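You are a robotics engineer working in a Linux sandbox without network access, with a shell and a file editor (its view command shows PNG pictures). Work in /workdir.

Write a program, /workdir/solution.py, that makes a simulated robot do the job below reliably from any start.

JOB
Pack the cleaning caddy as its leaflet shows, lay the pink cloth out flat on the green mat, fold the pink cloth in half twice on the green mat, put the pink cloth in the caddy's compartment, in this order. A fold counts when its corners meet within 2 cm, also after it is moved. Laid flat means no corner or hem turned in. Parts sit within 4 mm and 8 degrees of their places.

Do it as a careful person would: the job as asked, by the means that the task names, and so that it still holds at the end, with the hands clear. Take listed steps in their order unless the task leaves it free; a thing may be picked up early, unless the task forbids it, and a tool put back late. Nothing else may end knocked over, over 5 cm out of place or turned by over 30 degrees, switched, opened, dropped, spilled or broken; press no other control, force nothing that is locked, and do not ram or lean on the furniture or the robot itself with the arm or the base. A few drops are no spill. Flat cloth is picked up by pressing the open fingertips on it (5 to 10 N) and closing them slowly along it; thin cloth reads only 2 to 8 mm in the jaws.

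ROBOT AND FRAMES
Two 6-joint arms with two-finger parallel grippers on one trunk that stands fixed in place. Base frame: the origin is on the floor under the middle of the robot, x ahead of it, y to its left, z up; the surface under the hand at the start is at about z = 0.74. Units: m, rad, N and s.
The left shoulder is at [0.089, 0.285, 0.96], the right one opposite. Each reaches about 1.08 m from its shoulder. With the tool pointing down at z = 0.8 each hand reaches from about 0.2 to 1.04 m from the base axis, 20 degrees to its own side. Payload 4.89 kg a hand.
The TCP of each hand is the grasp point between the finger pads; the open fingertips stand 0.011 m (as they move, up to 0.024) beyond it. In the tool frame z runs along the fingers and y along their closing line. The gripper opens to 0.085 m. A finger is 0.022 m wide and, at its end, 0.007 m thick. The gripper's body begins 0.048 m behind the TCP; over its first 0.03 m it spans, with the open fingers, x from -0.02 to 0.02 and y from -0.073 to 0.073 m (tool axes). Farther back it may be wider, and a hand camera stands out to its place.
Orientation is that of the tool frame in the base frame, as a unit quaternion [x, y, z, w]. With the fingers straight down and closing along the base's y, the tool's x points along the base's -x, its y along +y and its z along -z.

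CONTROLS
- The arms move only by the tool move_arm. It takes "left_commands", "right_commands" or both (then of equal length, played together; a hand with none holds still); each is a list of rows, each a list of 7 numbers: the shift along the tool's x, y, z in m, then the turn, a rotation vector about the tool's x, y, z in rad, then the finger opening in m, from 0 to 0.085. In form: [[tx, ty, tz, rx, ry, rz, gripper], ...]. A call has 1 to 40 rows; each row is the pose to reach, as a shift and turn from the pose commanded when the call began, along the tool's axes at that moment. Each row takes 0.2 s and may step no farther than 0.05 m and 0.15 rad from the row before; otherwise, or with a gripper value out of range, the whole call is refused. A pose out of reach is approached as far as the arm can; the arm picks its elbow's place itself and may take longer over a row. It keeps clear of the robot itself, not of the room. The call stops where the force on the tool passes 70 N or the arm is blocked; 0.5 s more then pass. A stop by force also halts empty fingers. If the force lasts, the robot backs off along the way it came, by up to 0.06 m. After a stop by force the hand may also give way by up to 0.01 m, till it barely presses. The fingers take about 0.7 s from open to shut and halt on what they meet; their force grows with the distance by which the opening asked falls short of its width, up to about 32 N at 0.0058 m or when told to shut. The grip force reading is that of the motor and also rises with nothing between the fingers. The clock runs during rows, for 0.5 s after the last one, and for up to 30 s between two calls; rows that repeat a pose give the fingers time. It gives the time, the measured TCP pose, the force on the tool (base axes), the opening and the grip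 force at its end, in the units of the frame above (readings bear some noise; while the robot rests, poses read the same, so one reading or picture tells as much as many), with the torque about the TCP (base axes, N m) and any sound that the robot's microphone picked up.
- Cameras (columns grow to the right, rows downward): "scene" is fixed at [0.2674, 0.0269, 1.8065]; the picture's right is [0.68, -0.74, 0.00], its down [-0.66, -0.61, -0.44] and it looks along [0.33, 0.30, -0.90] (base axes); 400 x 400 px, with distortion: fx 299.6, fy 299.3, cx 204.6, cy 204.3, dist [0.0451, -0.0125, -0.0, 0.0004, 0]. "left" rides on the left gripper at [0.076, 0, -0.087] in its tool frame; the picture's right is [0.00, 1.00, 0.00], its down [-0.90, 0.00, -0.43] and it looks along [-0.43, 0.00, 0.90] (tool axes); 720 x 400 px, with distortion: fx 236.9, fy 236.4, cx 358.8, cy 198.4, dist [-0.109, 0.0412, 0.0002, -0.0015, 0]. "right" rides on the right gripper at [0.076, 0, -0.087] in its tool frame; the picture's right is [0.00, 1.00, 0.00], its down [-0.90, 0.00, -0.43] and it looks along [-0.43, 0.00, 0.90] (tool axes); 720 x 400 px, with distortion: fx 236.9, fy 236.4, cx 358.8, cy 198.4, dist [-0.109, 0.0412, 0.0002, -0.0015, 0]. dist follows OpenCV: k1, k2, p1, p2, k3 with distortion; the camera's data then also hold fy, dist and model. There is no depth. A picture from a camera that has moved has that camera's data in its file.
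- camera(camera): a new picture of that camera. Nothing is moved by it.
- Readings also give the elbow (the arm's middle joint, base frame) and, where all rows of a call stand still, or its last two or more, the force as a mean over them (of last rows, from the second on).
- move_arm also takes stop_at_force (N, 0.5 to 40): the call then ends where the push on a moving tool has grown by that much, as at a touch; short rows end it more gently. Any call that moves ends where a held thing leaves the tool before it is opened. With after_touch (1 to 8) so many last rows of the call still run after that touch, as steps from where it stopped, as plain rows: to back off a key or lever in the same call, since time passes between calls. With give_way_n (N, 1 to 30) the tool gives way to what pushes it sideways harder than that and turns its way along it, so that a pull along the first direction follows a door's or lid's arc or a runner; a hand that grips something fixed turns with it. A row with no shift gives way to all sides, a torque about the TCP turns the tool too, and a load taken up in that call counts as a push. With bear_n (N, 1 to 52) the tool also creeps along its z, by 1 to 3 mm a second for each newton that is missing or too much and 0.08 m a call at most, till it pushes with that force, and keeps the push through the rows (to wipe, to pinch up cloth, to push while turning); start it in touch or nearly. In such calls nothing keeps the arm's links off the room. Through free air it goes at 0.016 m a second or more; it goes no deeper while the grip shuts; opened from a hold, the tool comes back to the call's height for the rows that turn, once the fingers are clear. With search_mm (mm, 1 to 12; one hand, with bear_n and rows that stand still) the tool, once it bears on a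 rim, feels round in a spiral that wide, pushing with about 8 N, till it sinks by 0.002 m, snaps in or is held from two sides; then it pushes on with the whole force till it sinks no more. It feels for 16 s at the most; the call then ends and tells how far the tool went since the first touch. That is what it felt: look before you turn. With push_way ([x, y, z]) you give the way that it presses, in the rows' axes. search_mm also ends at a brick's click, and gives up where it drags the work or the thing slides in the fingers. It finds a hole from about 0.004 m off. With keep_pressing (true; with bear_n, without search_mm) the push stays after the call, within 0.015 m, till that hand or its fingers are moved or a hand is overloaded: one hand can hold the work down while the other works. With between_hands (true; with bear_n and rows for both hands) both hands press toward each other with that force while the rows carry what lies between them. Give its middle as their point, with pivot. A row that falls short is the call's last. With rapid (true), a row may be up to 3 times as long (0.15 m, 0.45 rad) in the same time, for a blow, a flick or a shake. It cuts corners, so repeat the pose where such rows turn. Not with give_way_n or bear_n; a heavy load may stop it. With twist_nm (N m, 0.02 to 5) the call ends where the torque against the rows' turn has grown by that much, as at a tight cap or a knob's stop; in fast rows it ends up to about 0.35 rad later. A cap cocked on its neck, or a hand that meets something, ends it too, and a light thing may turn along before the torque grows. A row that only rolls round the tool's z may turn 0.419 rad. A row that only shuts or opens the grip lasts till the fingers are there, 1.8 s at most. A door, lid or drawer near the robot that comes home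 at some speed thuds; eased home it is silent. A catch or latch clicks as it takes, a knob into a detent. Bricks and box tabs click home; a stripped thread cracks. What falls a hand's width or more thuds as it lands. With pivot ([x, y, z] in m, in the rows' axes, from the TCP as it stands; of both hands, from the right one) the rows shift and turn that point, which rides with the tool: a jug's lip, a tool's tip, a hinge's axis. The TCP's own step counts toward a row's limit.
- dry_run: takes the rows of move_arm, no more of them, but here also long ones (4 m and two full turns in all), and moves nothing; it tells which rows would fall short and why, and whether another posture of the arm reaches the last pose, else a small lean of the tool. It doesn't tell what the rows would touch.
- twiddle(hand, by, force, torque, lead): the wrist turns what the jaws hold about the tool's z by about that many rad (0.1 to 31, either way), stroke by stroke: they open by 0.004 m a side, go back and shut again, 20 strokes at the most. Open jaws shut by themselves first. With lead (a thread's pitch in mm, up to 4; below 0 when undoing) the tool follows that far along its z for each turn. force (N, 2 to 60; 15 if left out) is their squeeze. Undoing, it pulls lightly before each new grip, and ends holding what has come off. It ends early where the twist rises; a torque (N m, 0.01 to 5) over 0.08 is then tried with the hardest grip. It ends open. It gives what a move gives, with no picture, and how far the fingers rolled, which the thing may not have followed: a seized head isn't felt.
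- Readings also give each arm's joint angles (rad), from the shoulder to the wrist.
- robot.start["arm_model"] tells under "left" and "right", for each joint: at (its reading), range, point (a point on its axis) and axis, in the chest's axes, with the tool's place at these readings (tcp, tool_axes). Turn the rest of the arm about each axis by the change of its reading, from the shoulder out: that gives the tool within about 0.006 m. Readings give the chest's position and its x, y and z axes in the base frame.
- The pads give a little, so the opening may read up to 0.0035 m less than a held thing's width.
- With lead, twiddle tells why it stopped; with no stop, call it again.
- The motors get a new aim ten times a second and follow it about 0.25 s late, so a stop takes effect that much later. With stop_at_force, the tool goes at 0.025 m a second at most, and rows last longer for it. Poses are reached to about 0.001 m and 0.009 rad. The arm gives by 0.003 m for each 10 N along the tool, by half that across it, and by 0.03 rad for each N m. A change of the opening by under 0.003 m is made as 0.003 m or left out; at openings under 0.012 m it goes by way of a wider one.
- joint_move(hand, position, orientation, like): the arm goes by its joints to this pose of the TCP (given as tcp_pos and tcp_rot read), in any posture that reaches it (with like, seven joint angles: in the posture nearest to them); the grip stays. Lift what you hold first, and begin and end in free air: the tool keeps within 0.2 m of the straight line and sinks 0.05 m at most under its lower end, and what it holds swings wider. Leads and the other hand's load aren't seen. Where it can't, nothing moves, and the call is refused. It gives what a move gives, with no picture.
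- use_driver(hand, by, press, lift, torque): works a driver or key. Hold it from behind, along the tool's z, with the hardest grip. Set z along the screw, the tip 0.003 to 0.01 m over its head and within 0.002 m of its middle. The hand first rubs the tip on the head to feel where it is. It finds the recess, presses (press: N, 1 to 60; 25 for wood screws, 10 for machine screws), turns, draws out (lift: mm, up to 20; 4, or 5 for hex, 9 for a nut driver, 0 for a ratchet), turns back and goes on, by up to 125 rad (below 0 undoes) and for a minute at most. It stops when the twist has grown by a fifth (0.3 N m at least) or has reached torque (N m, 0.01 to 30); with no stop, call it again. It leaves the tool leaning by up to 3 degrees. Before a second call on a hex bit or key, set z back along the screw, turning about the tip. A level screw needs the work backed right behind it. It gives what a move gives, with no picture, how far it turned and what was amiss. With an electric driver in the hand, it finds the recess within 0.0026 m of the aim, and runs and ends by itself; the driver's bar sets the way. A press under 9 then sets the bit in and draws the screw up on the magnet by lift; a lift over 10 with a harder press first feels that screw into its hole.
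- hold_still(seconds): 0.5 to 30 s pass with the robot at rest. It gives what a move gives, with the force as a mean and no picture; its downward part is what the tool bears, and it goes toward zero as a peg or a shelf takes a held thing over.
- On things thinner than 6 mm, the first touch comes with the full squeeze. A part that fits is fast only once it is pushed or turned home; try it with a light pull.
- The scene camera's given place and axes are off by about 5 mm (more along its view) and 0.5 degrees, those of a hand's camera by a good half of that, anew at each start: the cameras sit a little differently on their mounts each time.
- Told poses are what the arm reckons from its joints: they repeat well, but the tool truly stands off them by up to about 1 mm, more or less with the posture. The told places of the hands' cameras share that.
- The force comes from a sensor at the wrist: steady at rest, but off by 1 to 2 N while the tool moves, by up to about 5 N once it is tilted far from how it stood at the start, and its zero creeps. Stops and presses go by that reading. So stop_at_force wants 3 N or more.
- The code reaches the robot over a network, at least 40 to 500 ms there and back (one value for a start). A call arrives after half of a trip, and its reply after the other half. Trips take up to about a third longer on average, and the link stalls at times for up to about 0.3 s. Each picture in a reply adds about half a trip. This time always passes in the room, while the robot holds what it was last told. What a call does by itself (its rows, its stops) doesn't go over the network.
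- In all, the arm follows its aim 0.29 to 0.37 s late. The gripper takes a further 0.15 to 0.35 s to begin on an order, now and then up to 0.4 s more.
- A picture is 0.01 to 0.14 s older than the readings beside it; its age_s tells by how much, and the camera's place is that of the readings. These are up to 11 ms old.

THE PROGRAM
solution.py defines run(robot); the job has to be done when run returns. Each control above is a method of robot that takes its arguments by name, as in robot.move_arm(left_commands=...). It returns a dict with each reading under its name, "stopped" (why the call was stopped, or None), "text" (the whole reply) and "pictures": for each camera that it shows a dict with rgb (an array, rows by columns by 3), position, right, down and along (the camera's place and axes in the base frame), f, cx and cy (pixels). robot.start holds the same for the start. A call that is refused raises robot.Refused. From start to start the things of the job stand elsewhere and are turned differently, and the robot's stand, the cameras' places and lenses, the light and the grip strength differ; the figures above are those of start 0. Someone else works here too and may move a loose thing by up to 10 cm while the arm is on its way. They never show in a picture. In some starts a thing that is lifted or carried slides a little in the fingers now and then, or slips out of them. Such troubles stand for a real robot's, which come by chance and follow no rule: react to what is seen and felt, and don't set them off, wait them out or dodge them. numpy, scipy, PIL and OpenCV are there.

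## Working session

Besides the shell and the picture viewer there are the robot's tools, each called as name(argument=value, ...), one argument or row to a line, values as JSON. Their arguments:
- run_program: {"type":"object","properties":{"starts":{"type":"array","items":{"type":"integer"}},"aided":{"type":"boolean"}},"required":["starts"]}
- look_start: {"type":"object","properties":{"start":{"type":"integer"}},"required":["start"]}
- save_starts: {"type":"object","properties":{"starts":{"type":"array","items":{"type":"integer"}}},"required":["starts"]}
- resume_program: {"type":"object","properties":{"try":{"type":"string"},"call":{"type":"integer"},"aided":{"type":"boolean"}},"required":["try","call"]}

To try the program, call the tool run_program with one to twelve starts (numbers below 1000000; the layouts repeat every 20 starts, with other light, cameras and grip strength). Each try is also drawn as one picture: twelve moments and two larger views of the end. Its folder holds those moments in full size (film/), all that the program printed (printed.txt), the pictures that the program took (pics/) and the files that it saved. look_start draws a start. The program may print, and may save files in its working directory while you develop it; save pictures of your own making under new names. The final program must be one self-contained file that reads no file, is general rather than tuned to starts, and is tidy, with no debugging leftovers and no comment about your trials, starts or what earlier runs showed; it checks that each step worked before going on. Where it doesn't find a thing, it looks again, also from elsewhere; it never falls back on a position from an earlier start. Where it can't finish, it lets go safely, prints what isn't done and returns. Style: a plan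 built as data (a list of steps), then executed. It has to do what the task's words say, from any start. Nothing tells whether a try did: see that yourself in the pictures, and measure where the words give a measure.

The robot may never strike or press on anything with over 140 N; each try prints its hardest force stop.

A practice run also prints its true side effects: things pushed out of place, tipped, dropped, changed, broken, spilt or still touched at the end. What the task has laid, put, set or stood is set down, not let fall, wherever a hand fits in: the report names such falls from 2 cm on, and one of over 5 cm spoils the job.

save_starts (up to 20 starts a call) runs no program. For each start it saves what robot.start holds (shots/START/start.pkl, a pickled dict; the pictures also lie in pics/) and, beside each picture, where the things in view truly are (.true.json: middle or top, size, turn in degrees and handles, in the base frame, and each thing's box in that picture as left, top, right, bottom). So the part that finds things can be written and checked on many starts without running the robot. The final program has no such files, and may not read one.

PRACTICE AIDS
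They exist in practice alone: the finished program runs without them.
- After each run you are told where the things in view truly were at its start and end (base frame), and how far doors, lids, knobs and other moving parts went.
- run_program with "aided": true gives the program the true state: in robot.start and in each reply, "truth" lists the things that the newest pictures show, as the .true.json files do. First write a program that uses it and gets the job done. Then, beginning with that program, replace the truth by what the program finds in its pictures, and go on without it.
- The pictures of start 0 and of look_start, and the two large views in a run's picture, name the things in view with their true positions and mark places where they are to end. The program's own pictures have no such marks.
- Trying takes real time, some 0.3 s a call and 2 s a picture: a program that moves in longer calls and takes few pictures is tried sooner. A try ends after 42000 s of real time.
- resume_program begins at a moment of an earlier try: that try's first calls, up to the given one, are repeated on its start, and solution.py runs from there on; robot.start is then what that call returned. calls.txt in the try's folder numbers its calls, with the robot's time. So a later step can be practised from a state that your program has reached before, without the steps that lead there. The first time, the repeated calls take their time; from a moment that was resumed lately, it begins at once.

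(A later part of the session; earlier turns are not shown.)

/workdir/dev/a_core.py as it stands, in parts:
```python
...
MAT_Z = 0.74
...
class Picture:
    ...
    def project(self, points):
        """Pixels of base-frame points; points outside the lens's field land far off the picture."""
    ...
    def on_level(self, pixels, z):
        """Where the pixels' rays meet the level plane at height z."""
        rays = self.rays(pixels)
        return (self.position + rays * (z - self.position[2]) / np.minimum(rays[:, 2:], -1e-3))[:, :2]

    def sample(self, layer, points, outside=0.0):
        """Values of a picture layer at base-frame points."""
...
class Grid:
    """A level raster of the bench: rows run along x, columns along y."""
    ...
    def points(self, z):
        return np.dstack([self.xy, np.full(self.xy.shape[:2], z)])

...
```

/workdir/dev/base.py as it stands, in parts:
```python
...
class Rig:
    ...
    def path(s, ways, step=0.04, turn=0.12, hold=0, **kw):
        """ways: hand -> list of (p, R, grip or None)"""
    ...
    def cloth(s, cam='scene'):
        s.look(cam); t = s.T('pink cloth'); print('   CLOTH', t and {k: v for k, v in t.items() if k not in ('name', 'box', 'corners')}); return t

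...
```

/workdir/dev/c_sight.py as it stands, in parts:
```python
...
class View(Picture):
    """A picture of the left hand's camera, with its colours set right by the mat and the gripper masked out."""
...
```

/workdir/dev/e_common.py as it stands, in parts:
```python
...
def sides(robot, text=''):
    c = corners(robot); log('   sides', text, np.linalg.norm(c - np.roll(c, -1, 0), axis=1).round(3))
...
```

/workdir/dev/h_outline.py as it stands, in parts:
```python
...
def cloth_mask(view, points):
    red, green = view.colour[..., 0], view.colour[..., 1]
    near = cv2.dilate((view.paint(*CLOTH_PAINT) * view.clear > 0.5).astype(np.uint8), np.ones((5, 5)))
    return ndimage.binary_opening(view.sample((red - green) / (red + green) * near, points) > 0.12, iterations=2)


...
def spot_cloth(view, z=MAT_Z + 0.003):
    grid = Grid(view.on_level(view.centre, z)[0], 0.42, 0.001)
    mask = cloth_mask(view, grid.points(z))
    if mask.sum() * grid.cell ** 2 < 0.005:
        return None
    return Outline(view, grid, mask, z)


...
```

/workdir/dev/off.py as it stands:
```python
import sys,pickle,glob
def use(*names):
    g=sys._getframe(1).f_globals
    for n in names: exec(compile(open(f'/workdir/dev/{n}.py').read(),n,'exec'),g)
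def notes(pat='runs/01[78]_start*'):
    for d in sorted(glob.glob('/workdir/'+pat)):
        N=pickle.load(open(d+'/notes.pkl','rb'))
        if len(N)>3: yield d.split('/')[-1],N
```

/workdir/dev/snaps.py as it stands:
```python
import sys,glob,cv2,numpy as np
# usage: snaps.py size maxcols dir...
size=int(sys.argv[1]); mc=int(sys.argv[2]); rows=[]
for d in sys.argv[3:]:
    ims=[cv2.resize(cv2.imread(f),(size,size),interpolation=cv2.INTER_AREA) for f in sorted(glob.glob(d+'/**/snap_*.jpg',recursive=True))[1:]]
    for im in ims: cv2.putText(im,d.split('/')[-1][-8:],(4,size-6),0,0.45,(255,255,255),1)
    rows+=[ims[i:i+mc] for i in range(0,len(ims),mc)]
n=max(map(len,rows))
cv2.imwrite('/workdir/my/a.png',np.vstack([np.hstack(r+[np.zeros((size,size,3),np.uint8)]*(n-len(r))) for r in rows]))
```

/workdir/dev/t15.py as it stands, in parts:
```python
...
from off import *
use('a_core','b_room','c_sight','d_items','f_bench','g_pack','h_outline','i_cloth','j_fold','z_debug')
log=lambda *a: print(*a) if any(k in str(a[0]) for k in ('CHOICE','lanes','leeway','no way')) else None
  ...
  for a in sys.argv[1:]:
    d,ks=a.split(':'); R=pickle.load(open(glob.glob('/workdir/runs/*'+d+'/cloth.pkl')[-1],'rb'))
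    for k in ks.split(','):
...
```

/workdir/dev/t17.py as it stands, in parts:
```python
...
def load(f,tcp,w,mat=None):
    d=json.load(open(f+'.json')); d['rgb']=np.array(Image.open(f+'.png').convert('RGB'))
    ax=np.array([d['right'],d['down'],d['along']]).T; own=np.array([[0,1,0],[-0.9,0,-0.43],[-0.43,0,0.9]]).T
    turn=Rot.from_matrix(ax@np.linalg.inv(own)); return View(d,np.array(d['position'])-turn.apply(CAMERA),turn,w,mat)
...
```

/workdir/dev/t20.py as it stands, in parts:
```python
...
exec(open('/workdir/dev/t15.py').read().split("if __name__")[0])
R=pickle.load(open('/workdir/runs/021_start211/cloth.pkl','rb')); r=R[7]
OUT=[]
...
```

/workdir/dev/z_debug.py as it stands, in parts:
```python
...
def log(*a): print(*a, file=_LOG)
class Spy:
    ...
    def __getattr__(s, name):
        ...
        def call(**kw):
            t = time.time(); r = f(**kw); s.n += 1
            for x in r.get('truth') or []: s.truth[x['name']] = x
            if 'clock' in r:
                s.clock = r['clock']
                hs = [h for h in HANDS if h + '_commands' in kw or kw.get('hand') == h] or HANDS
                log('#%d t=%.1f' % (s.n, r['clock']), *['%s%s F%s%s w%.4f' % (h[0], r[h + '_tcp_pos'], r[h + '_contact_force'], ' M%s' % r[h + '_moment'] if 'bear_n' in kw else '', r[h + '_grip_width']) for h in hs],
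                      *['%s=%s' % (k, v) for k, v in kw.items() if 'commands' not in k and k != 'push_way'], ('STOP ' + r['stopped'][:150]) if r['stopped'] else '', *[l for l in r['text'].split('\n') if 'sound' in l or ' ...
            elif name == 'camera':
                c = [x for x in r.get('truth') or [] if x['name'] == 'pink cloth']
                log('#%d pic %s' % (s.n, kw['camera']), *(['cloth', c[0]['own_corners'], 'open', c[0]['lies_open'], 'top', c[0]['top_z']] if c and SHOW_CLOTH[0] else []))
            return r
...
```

```bash
cd /workdir; cat > dev/brief.sh <<'E'
#!/bin/bash
for d in "$@"; do echo "=== $d"; sed -n '/== lay_flat/,$p' $d/log.txt | grep -E 'MOVE|PINCH|span|TROUBLE|flat\?|^== ' | sed -E 's/ +flat\? sides.*stray 0.(...) area (....).*/\n s\1 a\2/; s/ +MOVE (.{4}).*/ \1/; s/ +PINCH (.)[a-z]* try (.) open 0.0(..) w 0.0(...) corner (.) ([0-9]+)mm/ \1:w\4c\5@\6/; s/TROUBLE the cloth has slipped from the fingers/SLIP/; s/ +span 0.(...) way / sp\1 /' | tr '\n' '~' | sed 's/~~/ |/g; s/~/ /g; s/w0/w/g' | tr -s ' '; echo; done
E
dev/brief.sh runs/022_start*; python3 dev/snaps.py 150 12 runs/022_start21[2-9] runs/022_start22*
```

```text
=== runs/022_start212
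== lay_flat | s041 a0.22 pick l:w17c3@29 l:w45c3@33 | s102 a0.31 shov | s089 a0.31 spre l:w64c1@23 r:w00c3@28 r:w45c3@20 sp302 1 | s039 a0.38 pick l:w31c3@24 | s114 a0.50 spre l:w28c0@96 r:w39c3@11 sp297 -1 | s025 a0.67 spre l:w25c0@24 r:w36c3@13 sp229 1 | s015 a0.75 spre l:w39c0@29 r:w00c1@26 r:w48c1@27 sp250 -1 | s006 a0.90 spre l:w00c3@27 r:w28c2@23 l:w45c3@35 sp254 1 | s005 a0.95 == fold_once l:w39c0@120 r:w31c1@127 == fold_again l:w36c1@133 == stow 
=== runs/022_start213
== lay_flat | s018 a0.22 pick l:w31c3@26 | s023 a0.55 shov | s022 a0.55 spre l:w28c1@27 r:w43c2@26 sp278 1 | s024 a0.80 spre l:w43c1@14 r:w31c0@28 sp248 -1 | s006 a0.82 spre l:w28c0@26 r:w15c3@26 r:w31c3@33 sp243 -1 | s015 a0.94 spre l:w28c0@24 r:w28c1@30 SLIP | s043 a0.41 spre l:w28c0@22 r:w87c1@65 sp299 1 | s011 a0.68 spre l:w19c1@25 r:w31c2@30 l:w53c1@28 sp254 -1 | s014 a0.89 spre l:w31c0@22 r:w40c3@22 sp254 1 | s005 a0.94 spre l:w19c1@26 r:w31c2@20 l:w43c1@29 sp257 -1 | s011 a0.91 spre l:w28c0@18 r:w25c3@25 sp252 1 TROUBLE the cloth does not come to lie flat 
=== runs/022_start214
== lay_flat flat? sides [0.176 1.022 0.702 0.28 ] stray inf area 0.239 shov flat? sides [0.174 0.004 0.306 0.27 ] stray inf area 0.268 pick l:w19c3@30 l:w57c3@34 | s101 a0.48 spre l:w15c1@27 r:w87c2@20 l:w27c1@27 sp230 -1 | s063 a0.41 spre l:w23c1@22 r:w65c2@60 sp241 -1 | s043 a0.37 pick l:w42c3@7 | s042 a0.51 spre l:w27c0@40 r:w30c3@17 sp254 -1 | s015 a0.73 spre l:w27c2@30 r:w30c3@25 sp230 1 | s019 a0.78 spre l:w27c2@16 r:w27c1@28 sp252 -1 | s027 a0.89 spre l:w19c1@28 r:w30c0@26 l:w30c1@33 sp245 -1 | s026 a0.92 spre l:w27c2@24 r:w46c1@27 sp247 -1 | s025 a0.85 spre l:w42c0@5 r:w30c1@31 sp259 1 TROUBLE the cloth does not come to lie flat 
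=== runs/022_start215
== lay_flat | s065 a0.23 pick r:w19c3@29 r:w27c3@33 | s026 a0.35 spre l:w23c0@32 r:w27c3@25 sp252 -1 | s022 a0.80 spre l:w27c2@21 r:w87c3@27 sp249 1 | s023 a0.83 spre l:w49c2@28 r:w00c1@27 r:w30c1@32 sp249 -1 | s017 a0.95 spre l:w00c1@25 r:w30c0@11 l:w27c1@30 sp246 -1 | s017 a0.95 spre l:w30c2@29 r:w27c1@26 SLIP | s025 a0.44 spre l:w27c2@33 r:w53c3@5 sp203 1 | s056 a0.73 shov | s057 a0.82 spre l:w61c3@2 r:w23c0@26 sp244 1 | s023 a0.84 spre l:w42c3@2 r:w46c0@21 sp250 1 | s019 a0.83 spre l:w34c2@25 r:w23c1@28 SLIP TROUBLE the cloth does not come to lie flat 
=== runs/022_start216
== lay_flat | s030 a0.23 shov | s015 a0.24 pick l:w108c3@27 | s093 a0.52 spre l:w32c1@26 r:w29c2@117 sp279 1 | s026 a0.57 spre l:w36c1@13 r:w36c2@20 sp229 -1 | s005 a0.82 spre l:w40c2@25 r:w36c3@28 SLIP | s028 a0.53 spre l:w48c3@35 r:w103c0@15 SLIP | s044 a0.43 spre l:w43c3@70 r:w36c0@21 sp240 -1 | s023 a0.67 spre l:w29c2@20 r:w00c1@35 r:w53c1@45 sp254 1 | s017 a0.88 spre l:w00c3@29 r:w24c0@24 l:w24c3@34 sp232 -1 | s008 a0.90 spre l:w29c2@18 r:w53c1@33 sp254 1 | s026 a0.89 spre l:w32c3@24 r:w32c0@30 SLIP TROUBLE the cloth does not come to lie flat 
=== runs/022_start217
== lay_flat | s043 a0.23 pick l:w23c3@28 | s030 a0.37 spre l:w35c1@19 r:w35c3@22 sp330 -1 | s020 a0.46 spre l:w32c1@23 r:w35c2@19 sp229 1 | s022 a0.82 spre l:w17c3@26 r:w35c2@25 l:w29c3@37 sp235 -1 | s013 a0.88 spre l:w23c0@27 r:w20c1@27 r:w23c1@33 sp247 1 | s006 a0.93 spre l:w20c3@26 r:w29c2@24 l:w32c3@30 sp255 -1 | s011 a0.91 spre l:w29c0@22 r:w32c1@27 SLIP | s300 a0.32 spre l:w29c0@29 r:w29c1@23 sp286 1 | s009 a0.68 spre l:w35c0@28 r:w20c1@28 r:w23c1@37 sp242 -1 | s023 a0.75 spre l:w35c1@20 r:w23c2@28 sp239 -1 | s016 a0.92 spre l:w29c0@24 r:w12c3@27 r:w29c3@33 sp250 1 TROUBLE the cloth does not come to lie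 flat 
=== runs/022_start218
== lay_flat | s028 a0.26 pick l:w23c3@25 | s068 a0.45 spre l:w23c1@12 r:w49c0@105 sp244 -1 | s016 a0.57 spre l:w35c0@26 r:w29c3@24 sp242 1 | s017 a0.92 spre l:w35c3@27 r:w32c2@25 SLIP | s105 a0.45 spre l:w67c1@23 r:w29c2@22 sp230 -1 | s038 a0.90 spre l:w43c0@25 r:w35c1@21 sp254 -1 | s028 a0.88 spre l:w35c3@3 r:w23c2@23 sp258 1 | s020 a0.86 spre l:w23c0@23 r:w00c1@18 r:w81c1@25 sp269 -1 | s023 a0.87 spre l:w32c0@27 r:w41c1@8 sp250 -1 | s026 a0.82 pick l:w35c2@25 | s113 a0.43 spre l:w32c1@19 r:w35c2@23 sp239 -1 TROUBLE the cloth does not come to lie flat 
=== runs/022_start219
== lay_flat | s020 a0.24 shov | s034 a0.25 pick l:w63c3@32 | s023 a0.46 spre l:w26c1@26 r:w40c2@24 sp218 -1 | s043 a0.43 spre l:w36c2@11 r:w33c3@25 sp244 -1 | s027 a0.75 spre l:w33c1@24 r:w26c0@24 sp262 1 | s008 a0.91 spre l:w00c2@25 r:w33c3@21 l:w23c2@31 sp259 -1 | s008 a0.95 spre l:w03c1@26 r:w33c0@27 l:w43c1@28 sp253 1 | s008 a0.92 spre l:w26c2@24 r:w33c3@22 sp254 -1 | s004 a0.96 == fold_once l:w23c1@130 r:w26c3@130 == fold_again l:w36c3@145 == stow TROUBLE the fold is not neat 
=== runs/022_start220
== lay_flat | s031 a0.23 pick l:w26c1@44 | s049 a0.37 spre l:w32c2@34 r:w32c0@28 sp353 -1 TROUBLE the hands hold opposite corners | s064 a0.28 spre l:w48c2@17 r:w32c0@16 sp258 -1 | s021 a0.36 spre l:w29c3@57 r:w35c0@29 sp247 1 | s030 a0.72 spre l:w29c2@26 r:w00c1@25 r:w35c1@29 sp254 -1 | s036 a0.89 spre l:w35c1@28 r:w35c0@23 sp242 -1 | s036 a0.83 spre l:w26c1@28 r:w32c0@30 sp234 -1 | s038 a0.76 spre l:w29c2@29 r:w29c1@25 sp235 -1 | s039 a0.81 spre l:w38c1@28 r:w29c0@28 sp219 -1 | s026 a0.83 pick l:w32c2@31 | s014 a0.38 spre l:w29c3@89 r:w32c0@32 sp281 1 TROUBLE the cloth does not come to lie flat 
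=== runs/022_start221
== lay_flat | s025 a0.23 pick r:w15c3@25 r:w28c3@22 | s056 a0.43 spre l:w13c1@31 r:w41c2@21 l:w41c1@31 sp216 -1 | s065 a0.40 spre l:w41c1@26 r:w36c2@5 sp214 -1 | s056 a0.35 pick l:w28c3@24 | s048 a0.48 spre l:w80c1@25 r:w43c2@10 sp241 -1 | s013 a0.87 spre l:w20c1@23 r:w28c0@27 l:w20c1@30 l:w28c1@36 sp251 1 | s010 a0.92 spre l:w08c3@31 r:w32c0@28 l:w41c3@35 sp244 -1 | s019 a0.84 spre l:w28c2@28 r:w24c1@29 SLIP | s074 a0.48 spre l:w28c1@94 r:w32c0@25 sp291 1 | s023 a0.69 spre l:w24c3@27 r:w32c0@15 sp247 -1 | s039 a0.83 spre l:w28c2@28 r:w08c3@25 r:w48c3@27 SLIP TROUBLE the cloth does not come to lie flat 
=== runs/022_start222
== lay_flat | s031 a0.24 shov | s018 a0.24 pick l:w40c3@27 | s049 a0.49 spre l:w20c1@20 r:w65c2@58 l:w27c1@14 sp232 1 | s024 a0.61 shov | s035 a0.61 spre l:w40c1@23 r:w25c2@22 sp251 -1 | s006 a0.94 spre l:w35c0@17 r:w00c3@29 r:w15c3@33 r:w25c3@44 sp257 1 | s011 a0.86 spre l:w45c1@23 r:w47c2@28 sp251 -1 | s047 a0.91 spre l:w35c0@23 r:w32c1@26 SLIP | s075 a0.48 spre l:w45c3@49 r:w88c2@11 sp265 1 | s016 a0.76 spre l:w27c0@23 r:w32c1@26 SLIP | s076 a0.38 spre l:w55c0@29 r:w53c3@11 sp241 -1 TROUBLE the cloth does not come to lie flat 
=== runs/022_start228
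== lay_flat | s037 a0.21 shov | s044 a0.24 pick l:w27c3@30 | s036 a0.42 spre l:w83c2@58 r:w44c3@15 sp260 -1 | s044 a0.64 spre l:w32c0@25 r:w36c3@30 sp267 1 | s020 a0.82 spre l:w32c0@27 r:w00c3@28 r:w104c3@33 sp262 1 | s014 a0.78 spre l:w32c0@26 r:w44c3@5 sp242 1 | s019 a0.75 spre l:w27c1@33 r:w41c2@25 sp240 -1 | s027 a0.85 spre l:w27c0@27 r:w12c3@27 r:w36c3@30 sp252 1 | s019 a0.82 pick l:w27c1@30 | s031 a0.55 spre l:w68c1@23 r:w95c2@75 sp258 -1 | s019 a0.73 spre l:w41c1@21 r:w32c0@27 sp233 1 TROUBLE the cloth does not come to lie flat 
```

View /workdir/my/a.png

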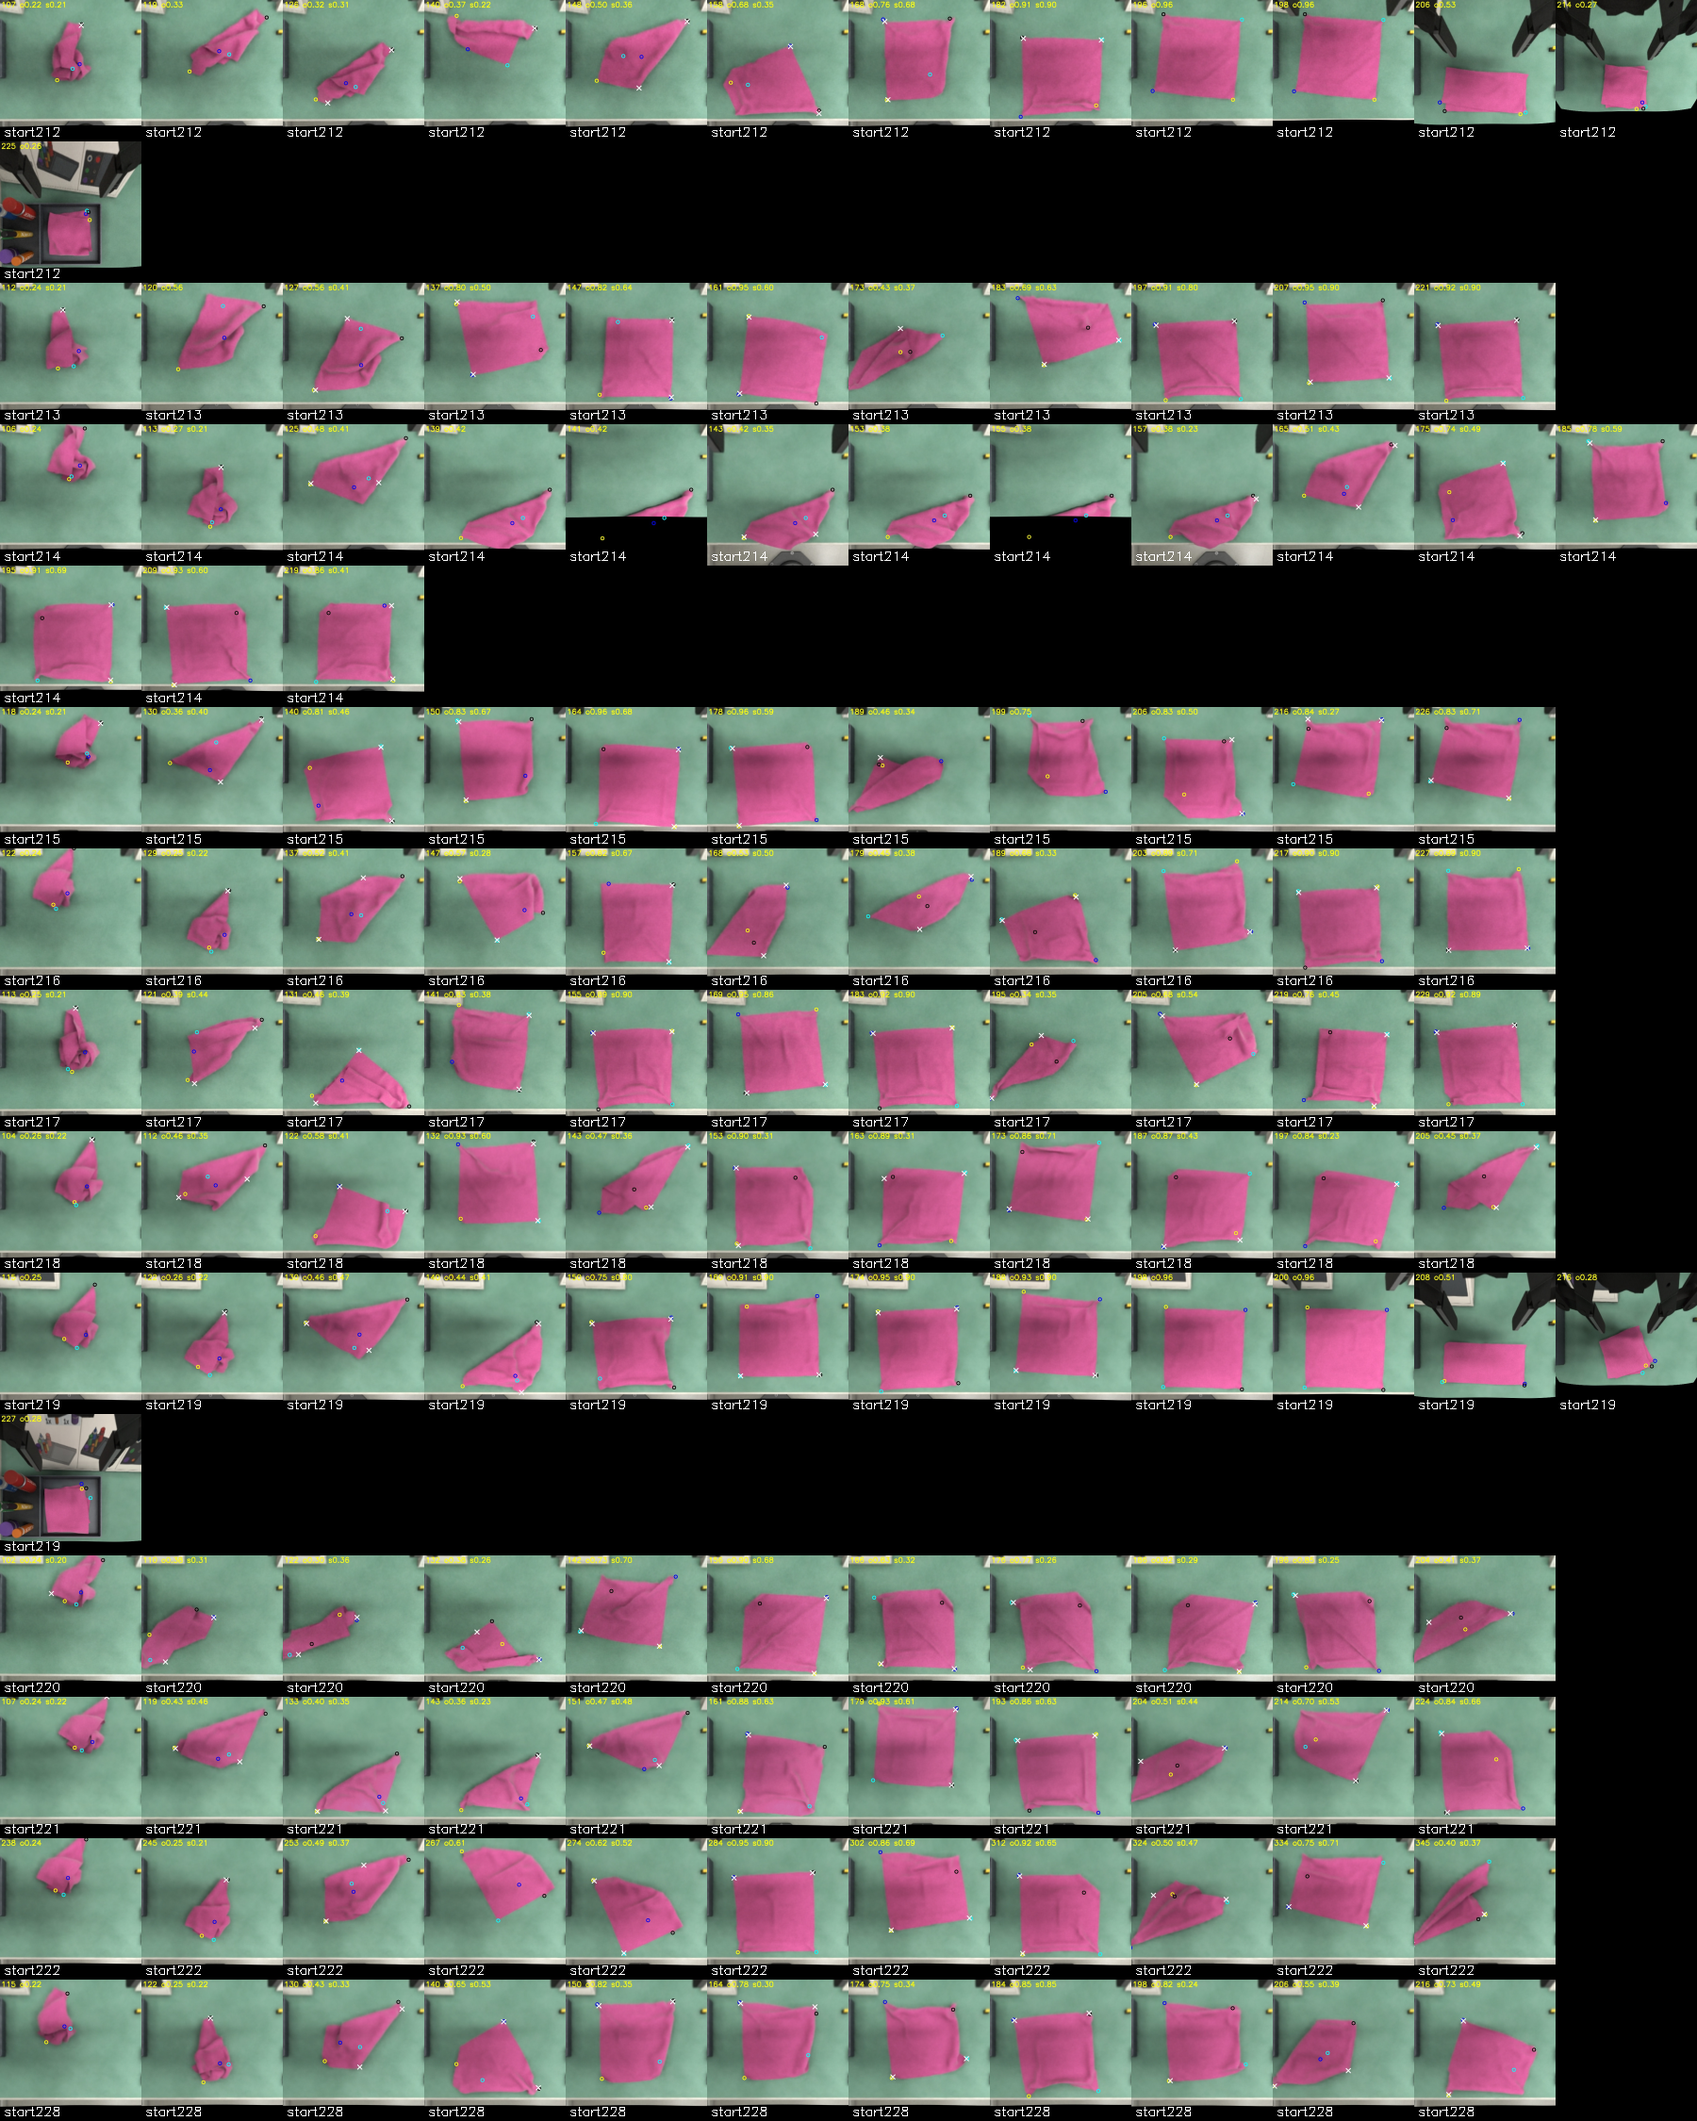

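```bash
cd /workdir; cat > dev/zoom.py <<'E'
import sys,os; sys.path.insert(0,'/workdir/dev')
from off import *
use('a_core','b_room','c_sight','d_items','h_outline')
# usage: zoom.py cols half cell run:k,k ...
cols=int(sys.argv[1]); half=float(sys.argv[2]); cell=float(sys.argv[3]); ims=[]
for a in sys.argv[4:]:
    d,ks=a.split(':'); R=pickle.load(open(sorted(glob.glob('/workdir/runs/*'+d+'/cloth.pkl'))[-1],'rb'))
    for r in ([r for r in R if str(r['n']) in ks.split(',')] if ks[0]!='-' else R[int(ks):]):
        v=View(r['pic'],r['tcp'],Rot.from_quat(r['quat']),r['width']); o=spot_cloth(v); g=Grid(o.middle,half,cell); P=g.points(MAT_Z+0.003)
        c=v.sample(v.colour,P); m=cloth_mask(v,P); L=c[...,0]; w=ndimage.gaussian_filter(m*1.,0.03/cell); base=ndimage.gaussian_filter(L*m,0.03/cell)/np.maximum(w,1e-3)
        im=np.clip(c*1.25,0,1); e=np.clip(0.65+2.2*(L/np.maximum(base,1e-3)-1),0,1); im[m]=(e[...,None]*[1,0.75,0.85])[m]; im=(im*255).astype(np.uint8)[:,:,::-1].copy()
        px=lambda p: tuple(int(round(x)) for x in ((np.asarray(p)[:2]-g.low)/g.cell)[::-1])
        if r['truth']:
          for i,p in enumerate(r['truth']['own_corners']): cv2.circle(im,px(v.on_level(v.project(p),MAT_Z+0.003)[0]),5,[(255,0,0),(0,255,255),(255,255,0),(0,0,0)][i],2)
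        for i in r.get('taken',()): cv2.drawMarker(im,px(r['tips'][i][0]),(255,255,255),cv2.MARKER_TILTED_CROSS,14,1)
        im=im[::-1,::-1].copy(); cv2.putText(im,'%s #%d %.2f'%(d[-3:],r['n'],r['truth']['lies_open'] if r['truth'] else 0),(3,14),0,0.5,(0,255,255),1); ims.append(im[:int(2*half/cell),:int(2*half/cell)])
while len(ims)%cols: ims.append(ims[0]*0)
cv2.imwrite('/workdir/my/a.png',np.vstack([np.hstack(ims[i:i+cols]) for i in range(0,len(ims),cols)]))
E
python3 dev/zoom.py 6 0.18 0.0012 212:168,182,196 213:147,161,197,207,221 214:185,195,209,219 217:141,155,169,183,229 219:160,174,188,198 221:161,179,193 222:284,302,312 216:203,217,227
```

```text
(no output)
```

View /workdir/my/a.png

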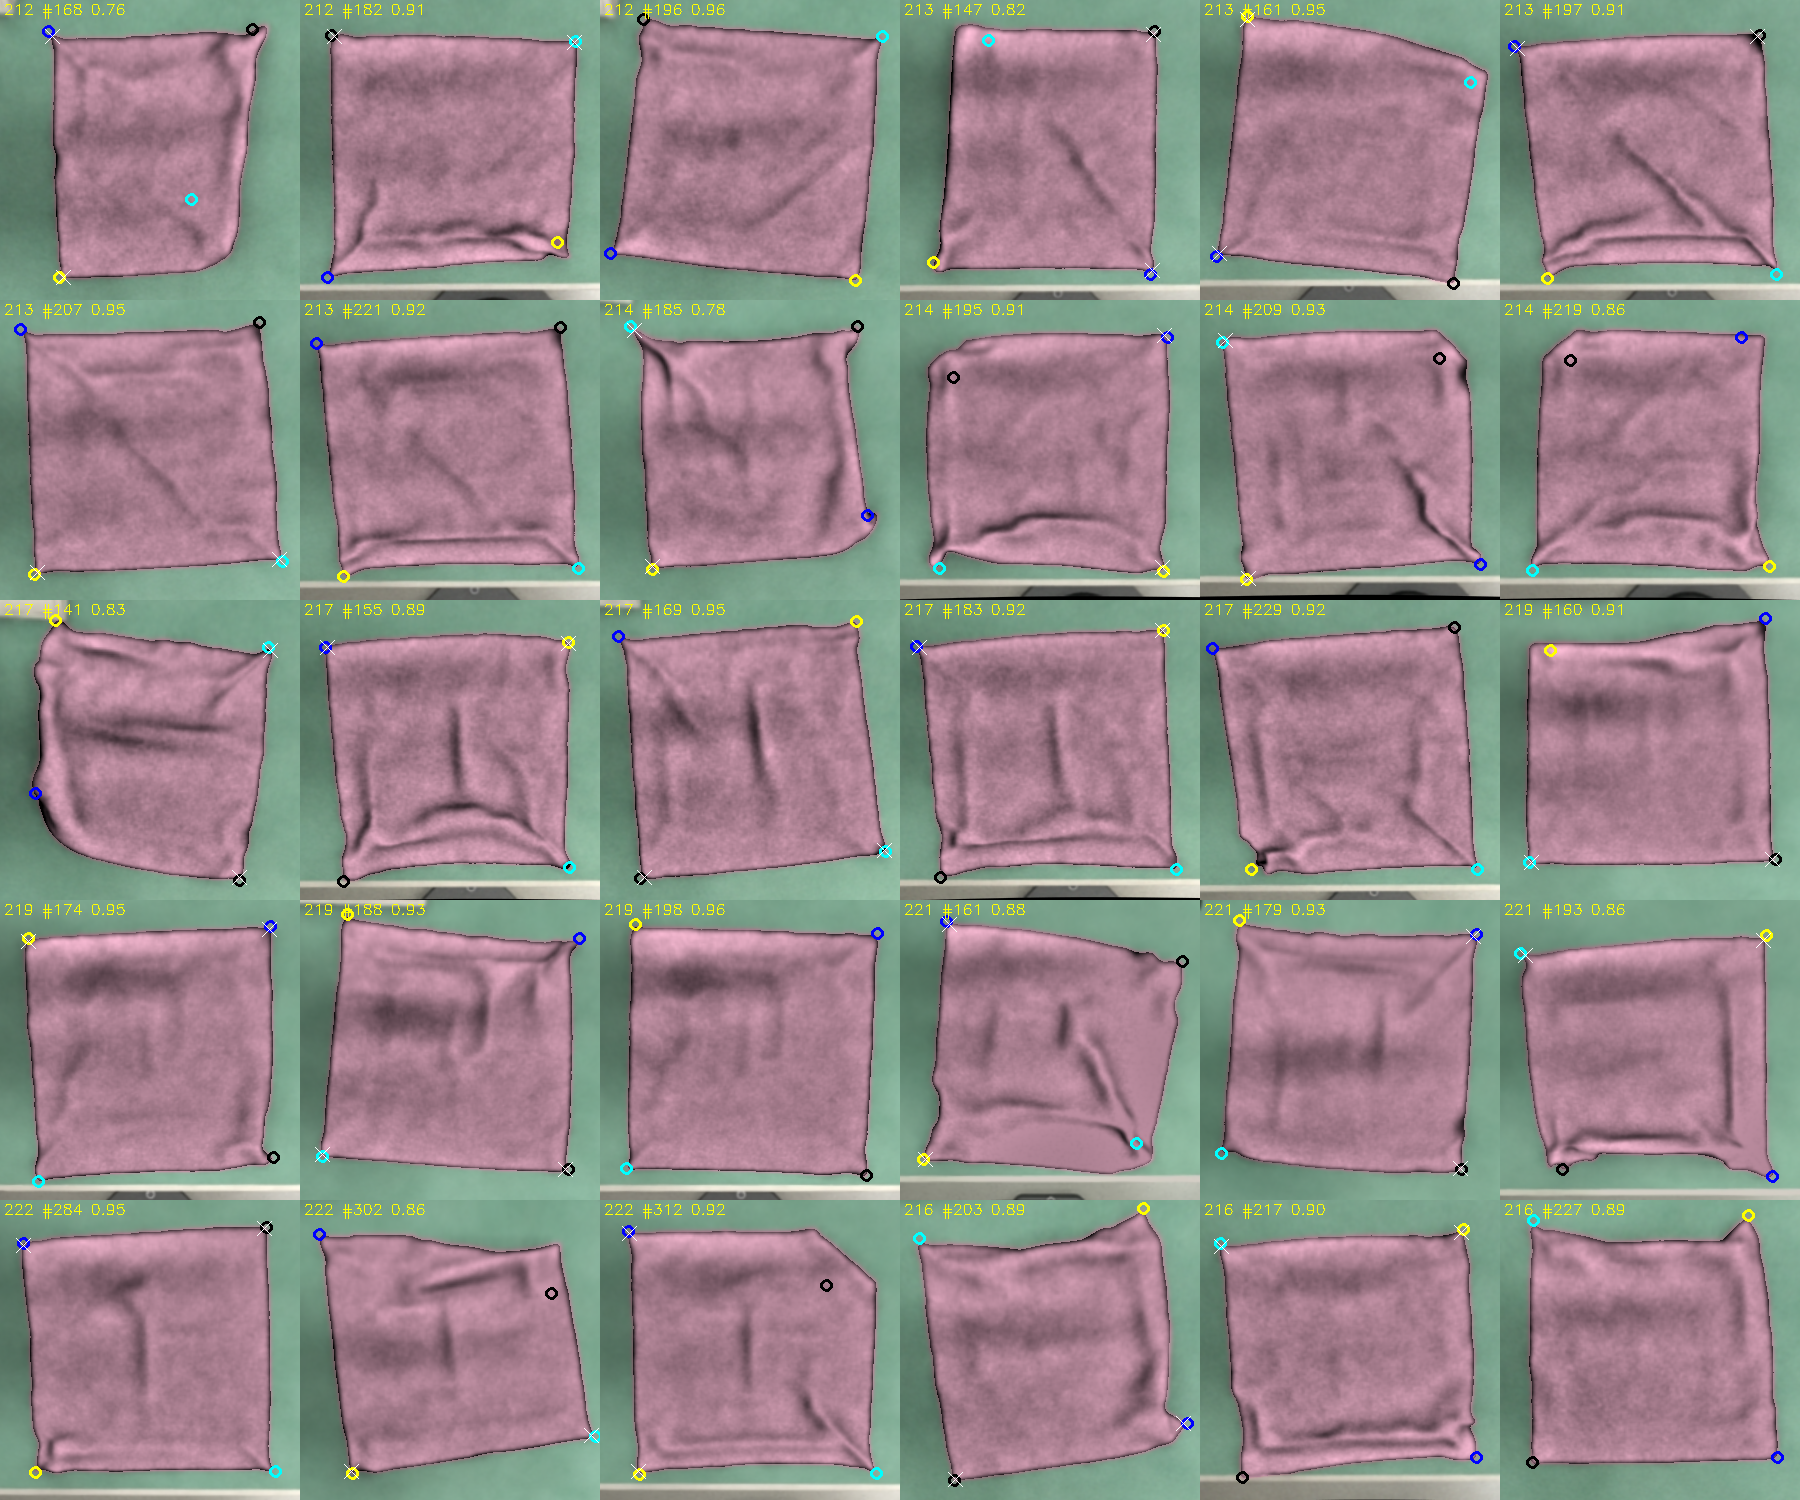

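```bash
cd /workdir; for d in runs/022_start*; do sed -n '/== lay_flat/,$p' $d/log.txt | grep -B3 "has slipped" | grep -E "^#" | tail -n 20 | sed -E 's/; the commanded.*//; s/t=[0-9.]+ //; s/stopped in //; s/the held thing left the tool/LEFT/; s/, /,/g' | grep -E "LEFT|w0.000" | sed "s/^/${d: -3} /" | cut -c1-220; done; echo; sed -n '/#284 /,/#313 /p' runs/022_start222/log.txt | cut -c1-200 | sed -E 's/, /,/g'; head -c 600 runs/022_start222/calls.txt
```

```text
213 #165 l[0.5576,0.1671,1.0899] F[0.5,0.6,0.0] w0.0028 r[0.5567,-0.1059,1.0924] F[0.6,-0.1,-0.2] w0.0009 stop_at_force=4 STOP row 12 (right hand): LEFT
215 #181 l[0.7166,0.1311,0.8368] F[0.4,0.7,0.0] w0.0027 r[0.4843,0.0887,0.837] F[0.1,0.9,-0.7] w0.0008 STOP row 4 (right hand): LEFT
215 #229 l[0.6323,0.1448,0.854] F[0.3,0.9,-0.3] w0.0023 r[0.5837,-0.093,0.8536] F[0.6,0.4,-1.3] w0.0004 STOP row 4 (right hand): LEFT
216 #160 l[0.7135,0.1915,1.0895] F[0.1,0.5,-0.4] w0.0032 r[0.712,-0.0279,1.0906] F[0.0,-1.4,-0.2] w0.0000  (35s)
216 #171 l[0.5754,0.1481,0.8294] F[-0.3,0.4,-1.0] w0.0000 r[0.7836,0.0626,0.8286] F[-0.1,-0.3,-0.6] w0.0089 STOP row 3 (left hand): LEFT
216 #230 l[0.5895,0.1927,0.8285] F[-0.2,0.4,0.0] w0.0000 r[0.5955,-0.0515,0.8293] F[1.0,-0.3,-0.6] w0.0029 STOP row 3 (left hand): LEFT
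218 #135 l[0.51,0.1914,1.0904] F[-0.7,-0.1,0.0] w0.0009 r[0.5099,-0.031,1.0917] F[-0.3,-0.1,-0.6] w0.0029  (70s)
221 #196 l[0.7116,0.1656,0.8449] F[0.0,-0.4,-0.4] w0.0028 r[0.7274,-0.0719,0.8447] F[-0.3,0.9,-0.7] w0.0000 STOP row 4 (right hand): LEFT
221 #231 l[0.7386,0.1775,0.8423] F[-0.6,0.1,-0.1] w0.0028 r[0.5049,0.134,0.8428] F[0.5,0.5,-0.3] w0.0000 STOP row 4 (right hand): LEFT
222 #316 l[0.6665,0.1672,1.0908] F[0.5,0.6,-0.9] w0.0032 r[0.6653,-0.0998,1.0904] F[-0.2,0.3,-0.2] w0.0000 stop_at_force=4 STOP row 12 (left hand): the force on the tool changed by as much as was asked
222 #337 l[0.6535,0.201,0.8539] F[1.1,0.5,-0.4] w0.0027 r[0.6031,-0.036,0.8534] F[-0.2,0.7,-0.7] w0.0000 STOP row 4 (right hand): LEFT

#284 pic left
   TRUE seen 7 [[0.752,0.195,0.742],[0.478,0.177,0.751],[0.479,-0.106,0.749],[0.772,-0.098,0.741]] 01 275 23 293 03 294 12 283 02 406 13 403 open 0.95
   flat? sides [0.277 0.278 0.293 0.295] stray 0.006 area 0.944
   CHOICE (32,21) 0.9 84/0.62/4mm *91/0.95/4mm *95/0.95/2mm 92/0.64/3mm
   MOVE spread
#285 t=613.3 l[0.7358,0.1762,0.7699] F[0.4,0.6,-0.2] w0.0395 r[0.7515,-0.0792,0.7677] F[0.2,0.7,0.0] w0.0400  (12s)
#286 t=621.3 l[0.7361,0.1745,0.7659] F[0.3,-2.3,7.1] M[-0.17,0.16,0.0] w0.0035 r[0.7517,-0.0783,0.7651] F[0.0,2.1,7.3] M[-0.04,0.09,-0.02] w0.0000 bear_n=7  (64s)
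   PINCH left try 0 open 0.040 w 0.0035 corner 0 17mm
   PINCH right try 0 open 0.040 w 0.0000 corner 3 29mm
#287 t=623.1 r[0.7517,-0.0782,0.7658] F[0.5,0.2,2.4] w0.0147  (12s)
#288 t=624.0 r[0.7511,-0.0788,0.7867] F[0.1,0.1,0.1] w0.0147  (6s)
#289 t=625.6 r[0.75,-0.0763,0.7689] F[0.4,0.4,0.2] w0.0447  (11s)
#290 t=629.4 r[0.7508,-0.0751,0.7656] F[1.0,1.9,5.8] M[0.05,0.06,0.0] w0.0015 bear_n=7  (32s)
   PINCH right try 1 open 0.045 w 0.0015 corner 3 33mm
#291 t=631.6 r[0.7504,-0.0748,0.766] F[0.4,0.1,0.3] w0.0147  (21s)
#292 t=632.5 r[0.7492,-0.0759,0.7864] F[0.4,0.2,-0.5] w0.0147  (9s)
#293 t=634.1 r[0.748,-0.073,0.7687] F[-0.2,0.4,0.2] w0.0495  (15s)
#294 t=638.9 r[0.7488,-0.0722,0.7692] F[0.4,2.8,7.7] M[-0.06,-0.08,-0.02] w0.0025 bear_n=7  (59s)
   PINCH right try 2 open 0.050 w 0.0025 corner 3 44mm
#295 t=642.1 l[0.6052,0.1461,1.0902] F[1.0,0.4,-0.4] w0.0032 r[0.6077,-0.079,1.091] F[0.0,0.3,-0.2] w0.0020  (33s)
#296 t=644.6 l[0.6053,0.1625,1.0905] F[0.8,-2.3,-0.6] w0.0032 r[0.6085,-0.0948,1.0911] F[0.4,2.8,0.1] w0.0020 stop_at_force=4 STOP stopped in row 10 (left hand): the force on the tool changed 
   span 0.257 way 1
   lay leeway 0.0204
#297 t=648.3 l[0.3962,0.1592,1.045] F[1.4,-0.3,-0.4] w0.0032 r[0.3955,-0.0926,1.0433] F[0.3,0.7,-0.5] w0.0020  (43s)
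   HANG l [17,250,358,260] r [260,336,213,54] drop [-13,248,211,52]
#298 t=652.5 l[0.8138,0.1605,0.7708] F[0.1,-0.8,-0.5] w0.0032 r[0.8146,-0.0922,0.7724] F[-0.5,1.1,0.8] w0.0020  (59s)
   TRUE laid [[0.822,0.168,0.76],[0.556,0.134,0.753],[0.603,-0.156,0.743],[0.774,-0.104,0.741]] 01 268 23 179 03 277 12 294 02 391 13 323 open 0.82
#299 t=654.0 l[0.8137,0.1605,0.7706] F[0.1,0.4,-0.4] w0.0405 r[0.8143,-0.0921,0.7724] F[-0.4,0.3,0.0] w0.0400  (14s)
#300 t=655.2 l[0.8135,0.1605,0.8407] F[0.5,0.6,-1.0] w0.0405 r[0.8143,-0.0922,0.8418] F[0.2,0.3,-0.6] w0.0400  (4s)
#301 t=658.8 l[0.6422,0.0325,1.1127] F[1.1,0.5,-0.9] w0.0853 r[0.4164,-0.3038,1.0613] F[0.6,0.2,0.0] w0.0853  (8s)
#302 pic left
   TRUE seen 8 [[0.839,0.173,0.75],[0.556,0.134,0.753],[0.6,-0.155,0.745],[0.773,-0.103,0.741]] 01 286 23 181 03 284 12 292 02 406 13 322 open 0.86
   flat? sides [0.296 0.294 0.222 0.291] stray 0.011 area 0.863
   CHOICE (40,10) 0.69 *86/0.80/4mm 88/0.73/57mm 78/0.72/0mm *98/0.85/3mm
   MOVE spread
#303 t=662.7 l[0.5743,0.1201,0.7698] F[1.0,0.3,-0.2] w0.0405 r[0.615,-0.1323,0.7695] F[0.3,0.6,0.2] w0.0405  (12s)
#304 t=671.4 l[0.5754,0.1183,0.7659] F[0.2,-2.7,8.2] M[-0.2,0.12,0.0] w0.0045 r[0.6149,-0.1312,0.7655] F[-1.6,4.6,7.1] M[-0.05,0.08,-0.02] w0.0047 bear_n=7  (92s)
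   PINCH left try 0 open 0.040 w 0.0045 corner 1 23mm
   PINCH right try 0 open 0.040 w 0.0047 corner 2 28mm
#305 t=674.2 l[0.6653,0.147,1.0907] F[0.5,0.3,-1.3] w0.0025 r[0.6667,-0.0805,1.0916] F[0.1,0.2,0.0] w0.0025  (44s)
#306 t=676.3 l[0.6648,0.1592,1.0915] F[0.9,-2.4,-0.9] w0.0025 r[0.6663,-0.0917,1.0914] F[0.0,3.3,-0.1] w0.0025 stop_at_force=4 STOP stopped in row 8 (left hand): the force on the tool changed 
   span 0.251 way -1
   lay leeway 0.0208
#307 t=680.1 l[0.8915,0.1569,1.0427] F[0.5,-0.1,-0.8] w0.0025 r[0.8909,-0.091,1.0432] F[-1.2,1.1,0.0] w0.0025  (43s)
   HANG l [255,21,263,344] r [359,255,27,235] drop [253,3,-5,233]
#308 t=684.3 l[0.4966,0.155,0.7712] F[1.5,0.2,1.1] w0.0025 r[0.4956,-0.0881,0.7712] F[0.3,0.2,0.0] w0.0025  (48s)
   TRUE laid [[0.757,0.186,0.746],[0.477,0.166,0.746],[0.477,-0.106,0.756],[0.695,-0.051,0.742]] 01 281 23 225 03 245 12 272 02 405 13 308 open 0.85
#309 t=685.9 l[0.4967,0.1549,0.7699] F[1.0,0.2,0.0] w0.0405 r[0.4955,-0.088,0.7711] F[0.3,0.4,0.1] w0.0405  (10s)
#310 t=687.0 l[0.4962,0.1543,0.8404] F[1.0,0.2,-0.8] w0.0405 r[0.4954,-0.088,0.8412] F[0.3,0.5,-0.4] w0.0405  (4s)
#311 t=689.8 l[0.642,0.0339,1.1129] F[0.9,0.3,-1.0] w0.0848 r[0.4155,-0.3045,1.061] F[0.6,0.6,-0.1] w0.0853  (9s)
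#312 pic left
   TRUE seen 9 [[0.757,0.184,0.749],[0.468,0.173,0.741],[0.471,-0.11,0.748],[0.695,-0.052,0.742]] 01 289 23 231 03 244 12 283 02 410 13 320 open 0.92
   flat? sides [0.284 0.279 0.277 0.297] stray 0.047 area 0.911
   CHOICE (39,28) 0.65 72/0.63/4mm 131/0.08/57mm 132/0.10/69mm *84/0.95/0mm *80/0.68/3mm
   MOVE spread
#313 t=696.0 l[0.7434,0.168,0.7708] F[0.6,0.0,-0.6] w0.0395 r[0.4916,0.1581,0.7686] F[0.0,0.5,0.1] w0.0405  (19s)
1 2.2 s move_arm
2 2.2 s camera
3 4.8 s move_arm
4 4.9 s camera
5 8.2 s move_arm
6 8.2 s camera
7 12.3 s move_arm
8 12.4 s camera
9 15.5 s move_arm
10 15.6 s camera
11 20.4 s move_arm
12 23.0 s move_arm
13 23.1 s camera
14 29.2 s move_arm
15 29.2 s camera
16 30.8 s move_arm
17 34.5 s move_arm
18 34.6 s camera
19 37.0 s move_arm
20 38.3 s move_arm
21 40.9 s move_arm
22 41.0 s camera
23 45.6 s move_arm
24 45.6 s camera
25 50.2 s move_arm
26 52.2 s move_arm
27 54.9 s move_arm
28 56.3 s move_arm
29 57.9 s move_arm
30 57.9 s camera
31 62.3 s move_arm
32 62.4 s camera
33 63.7 s move_arm
34 67.3 s mo
```

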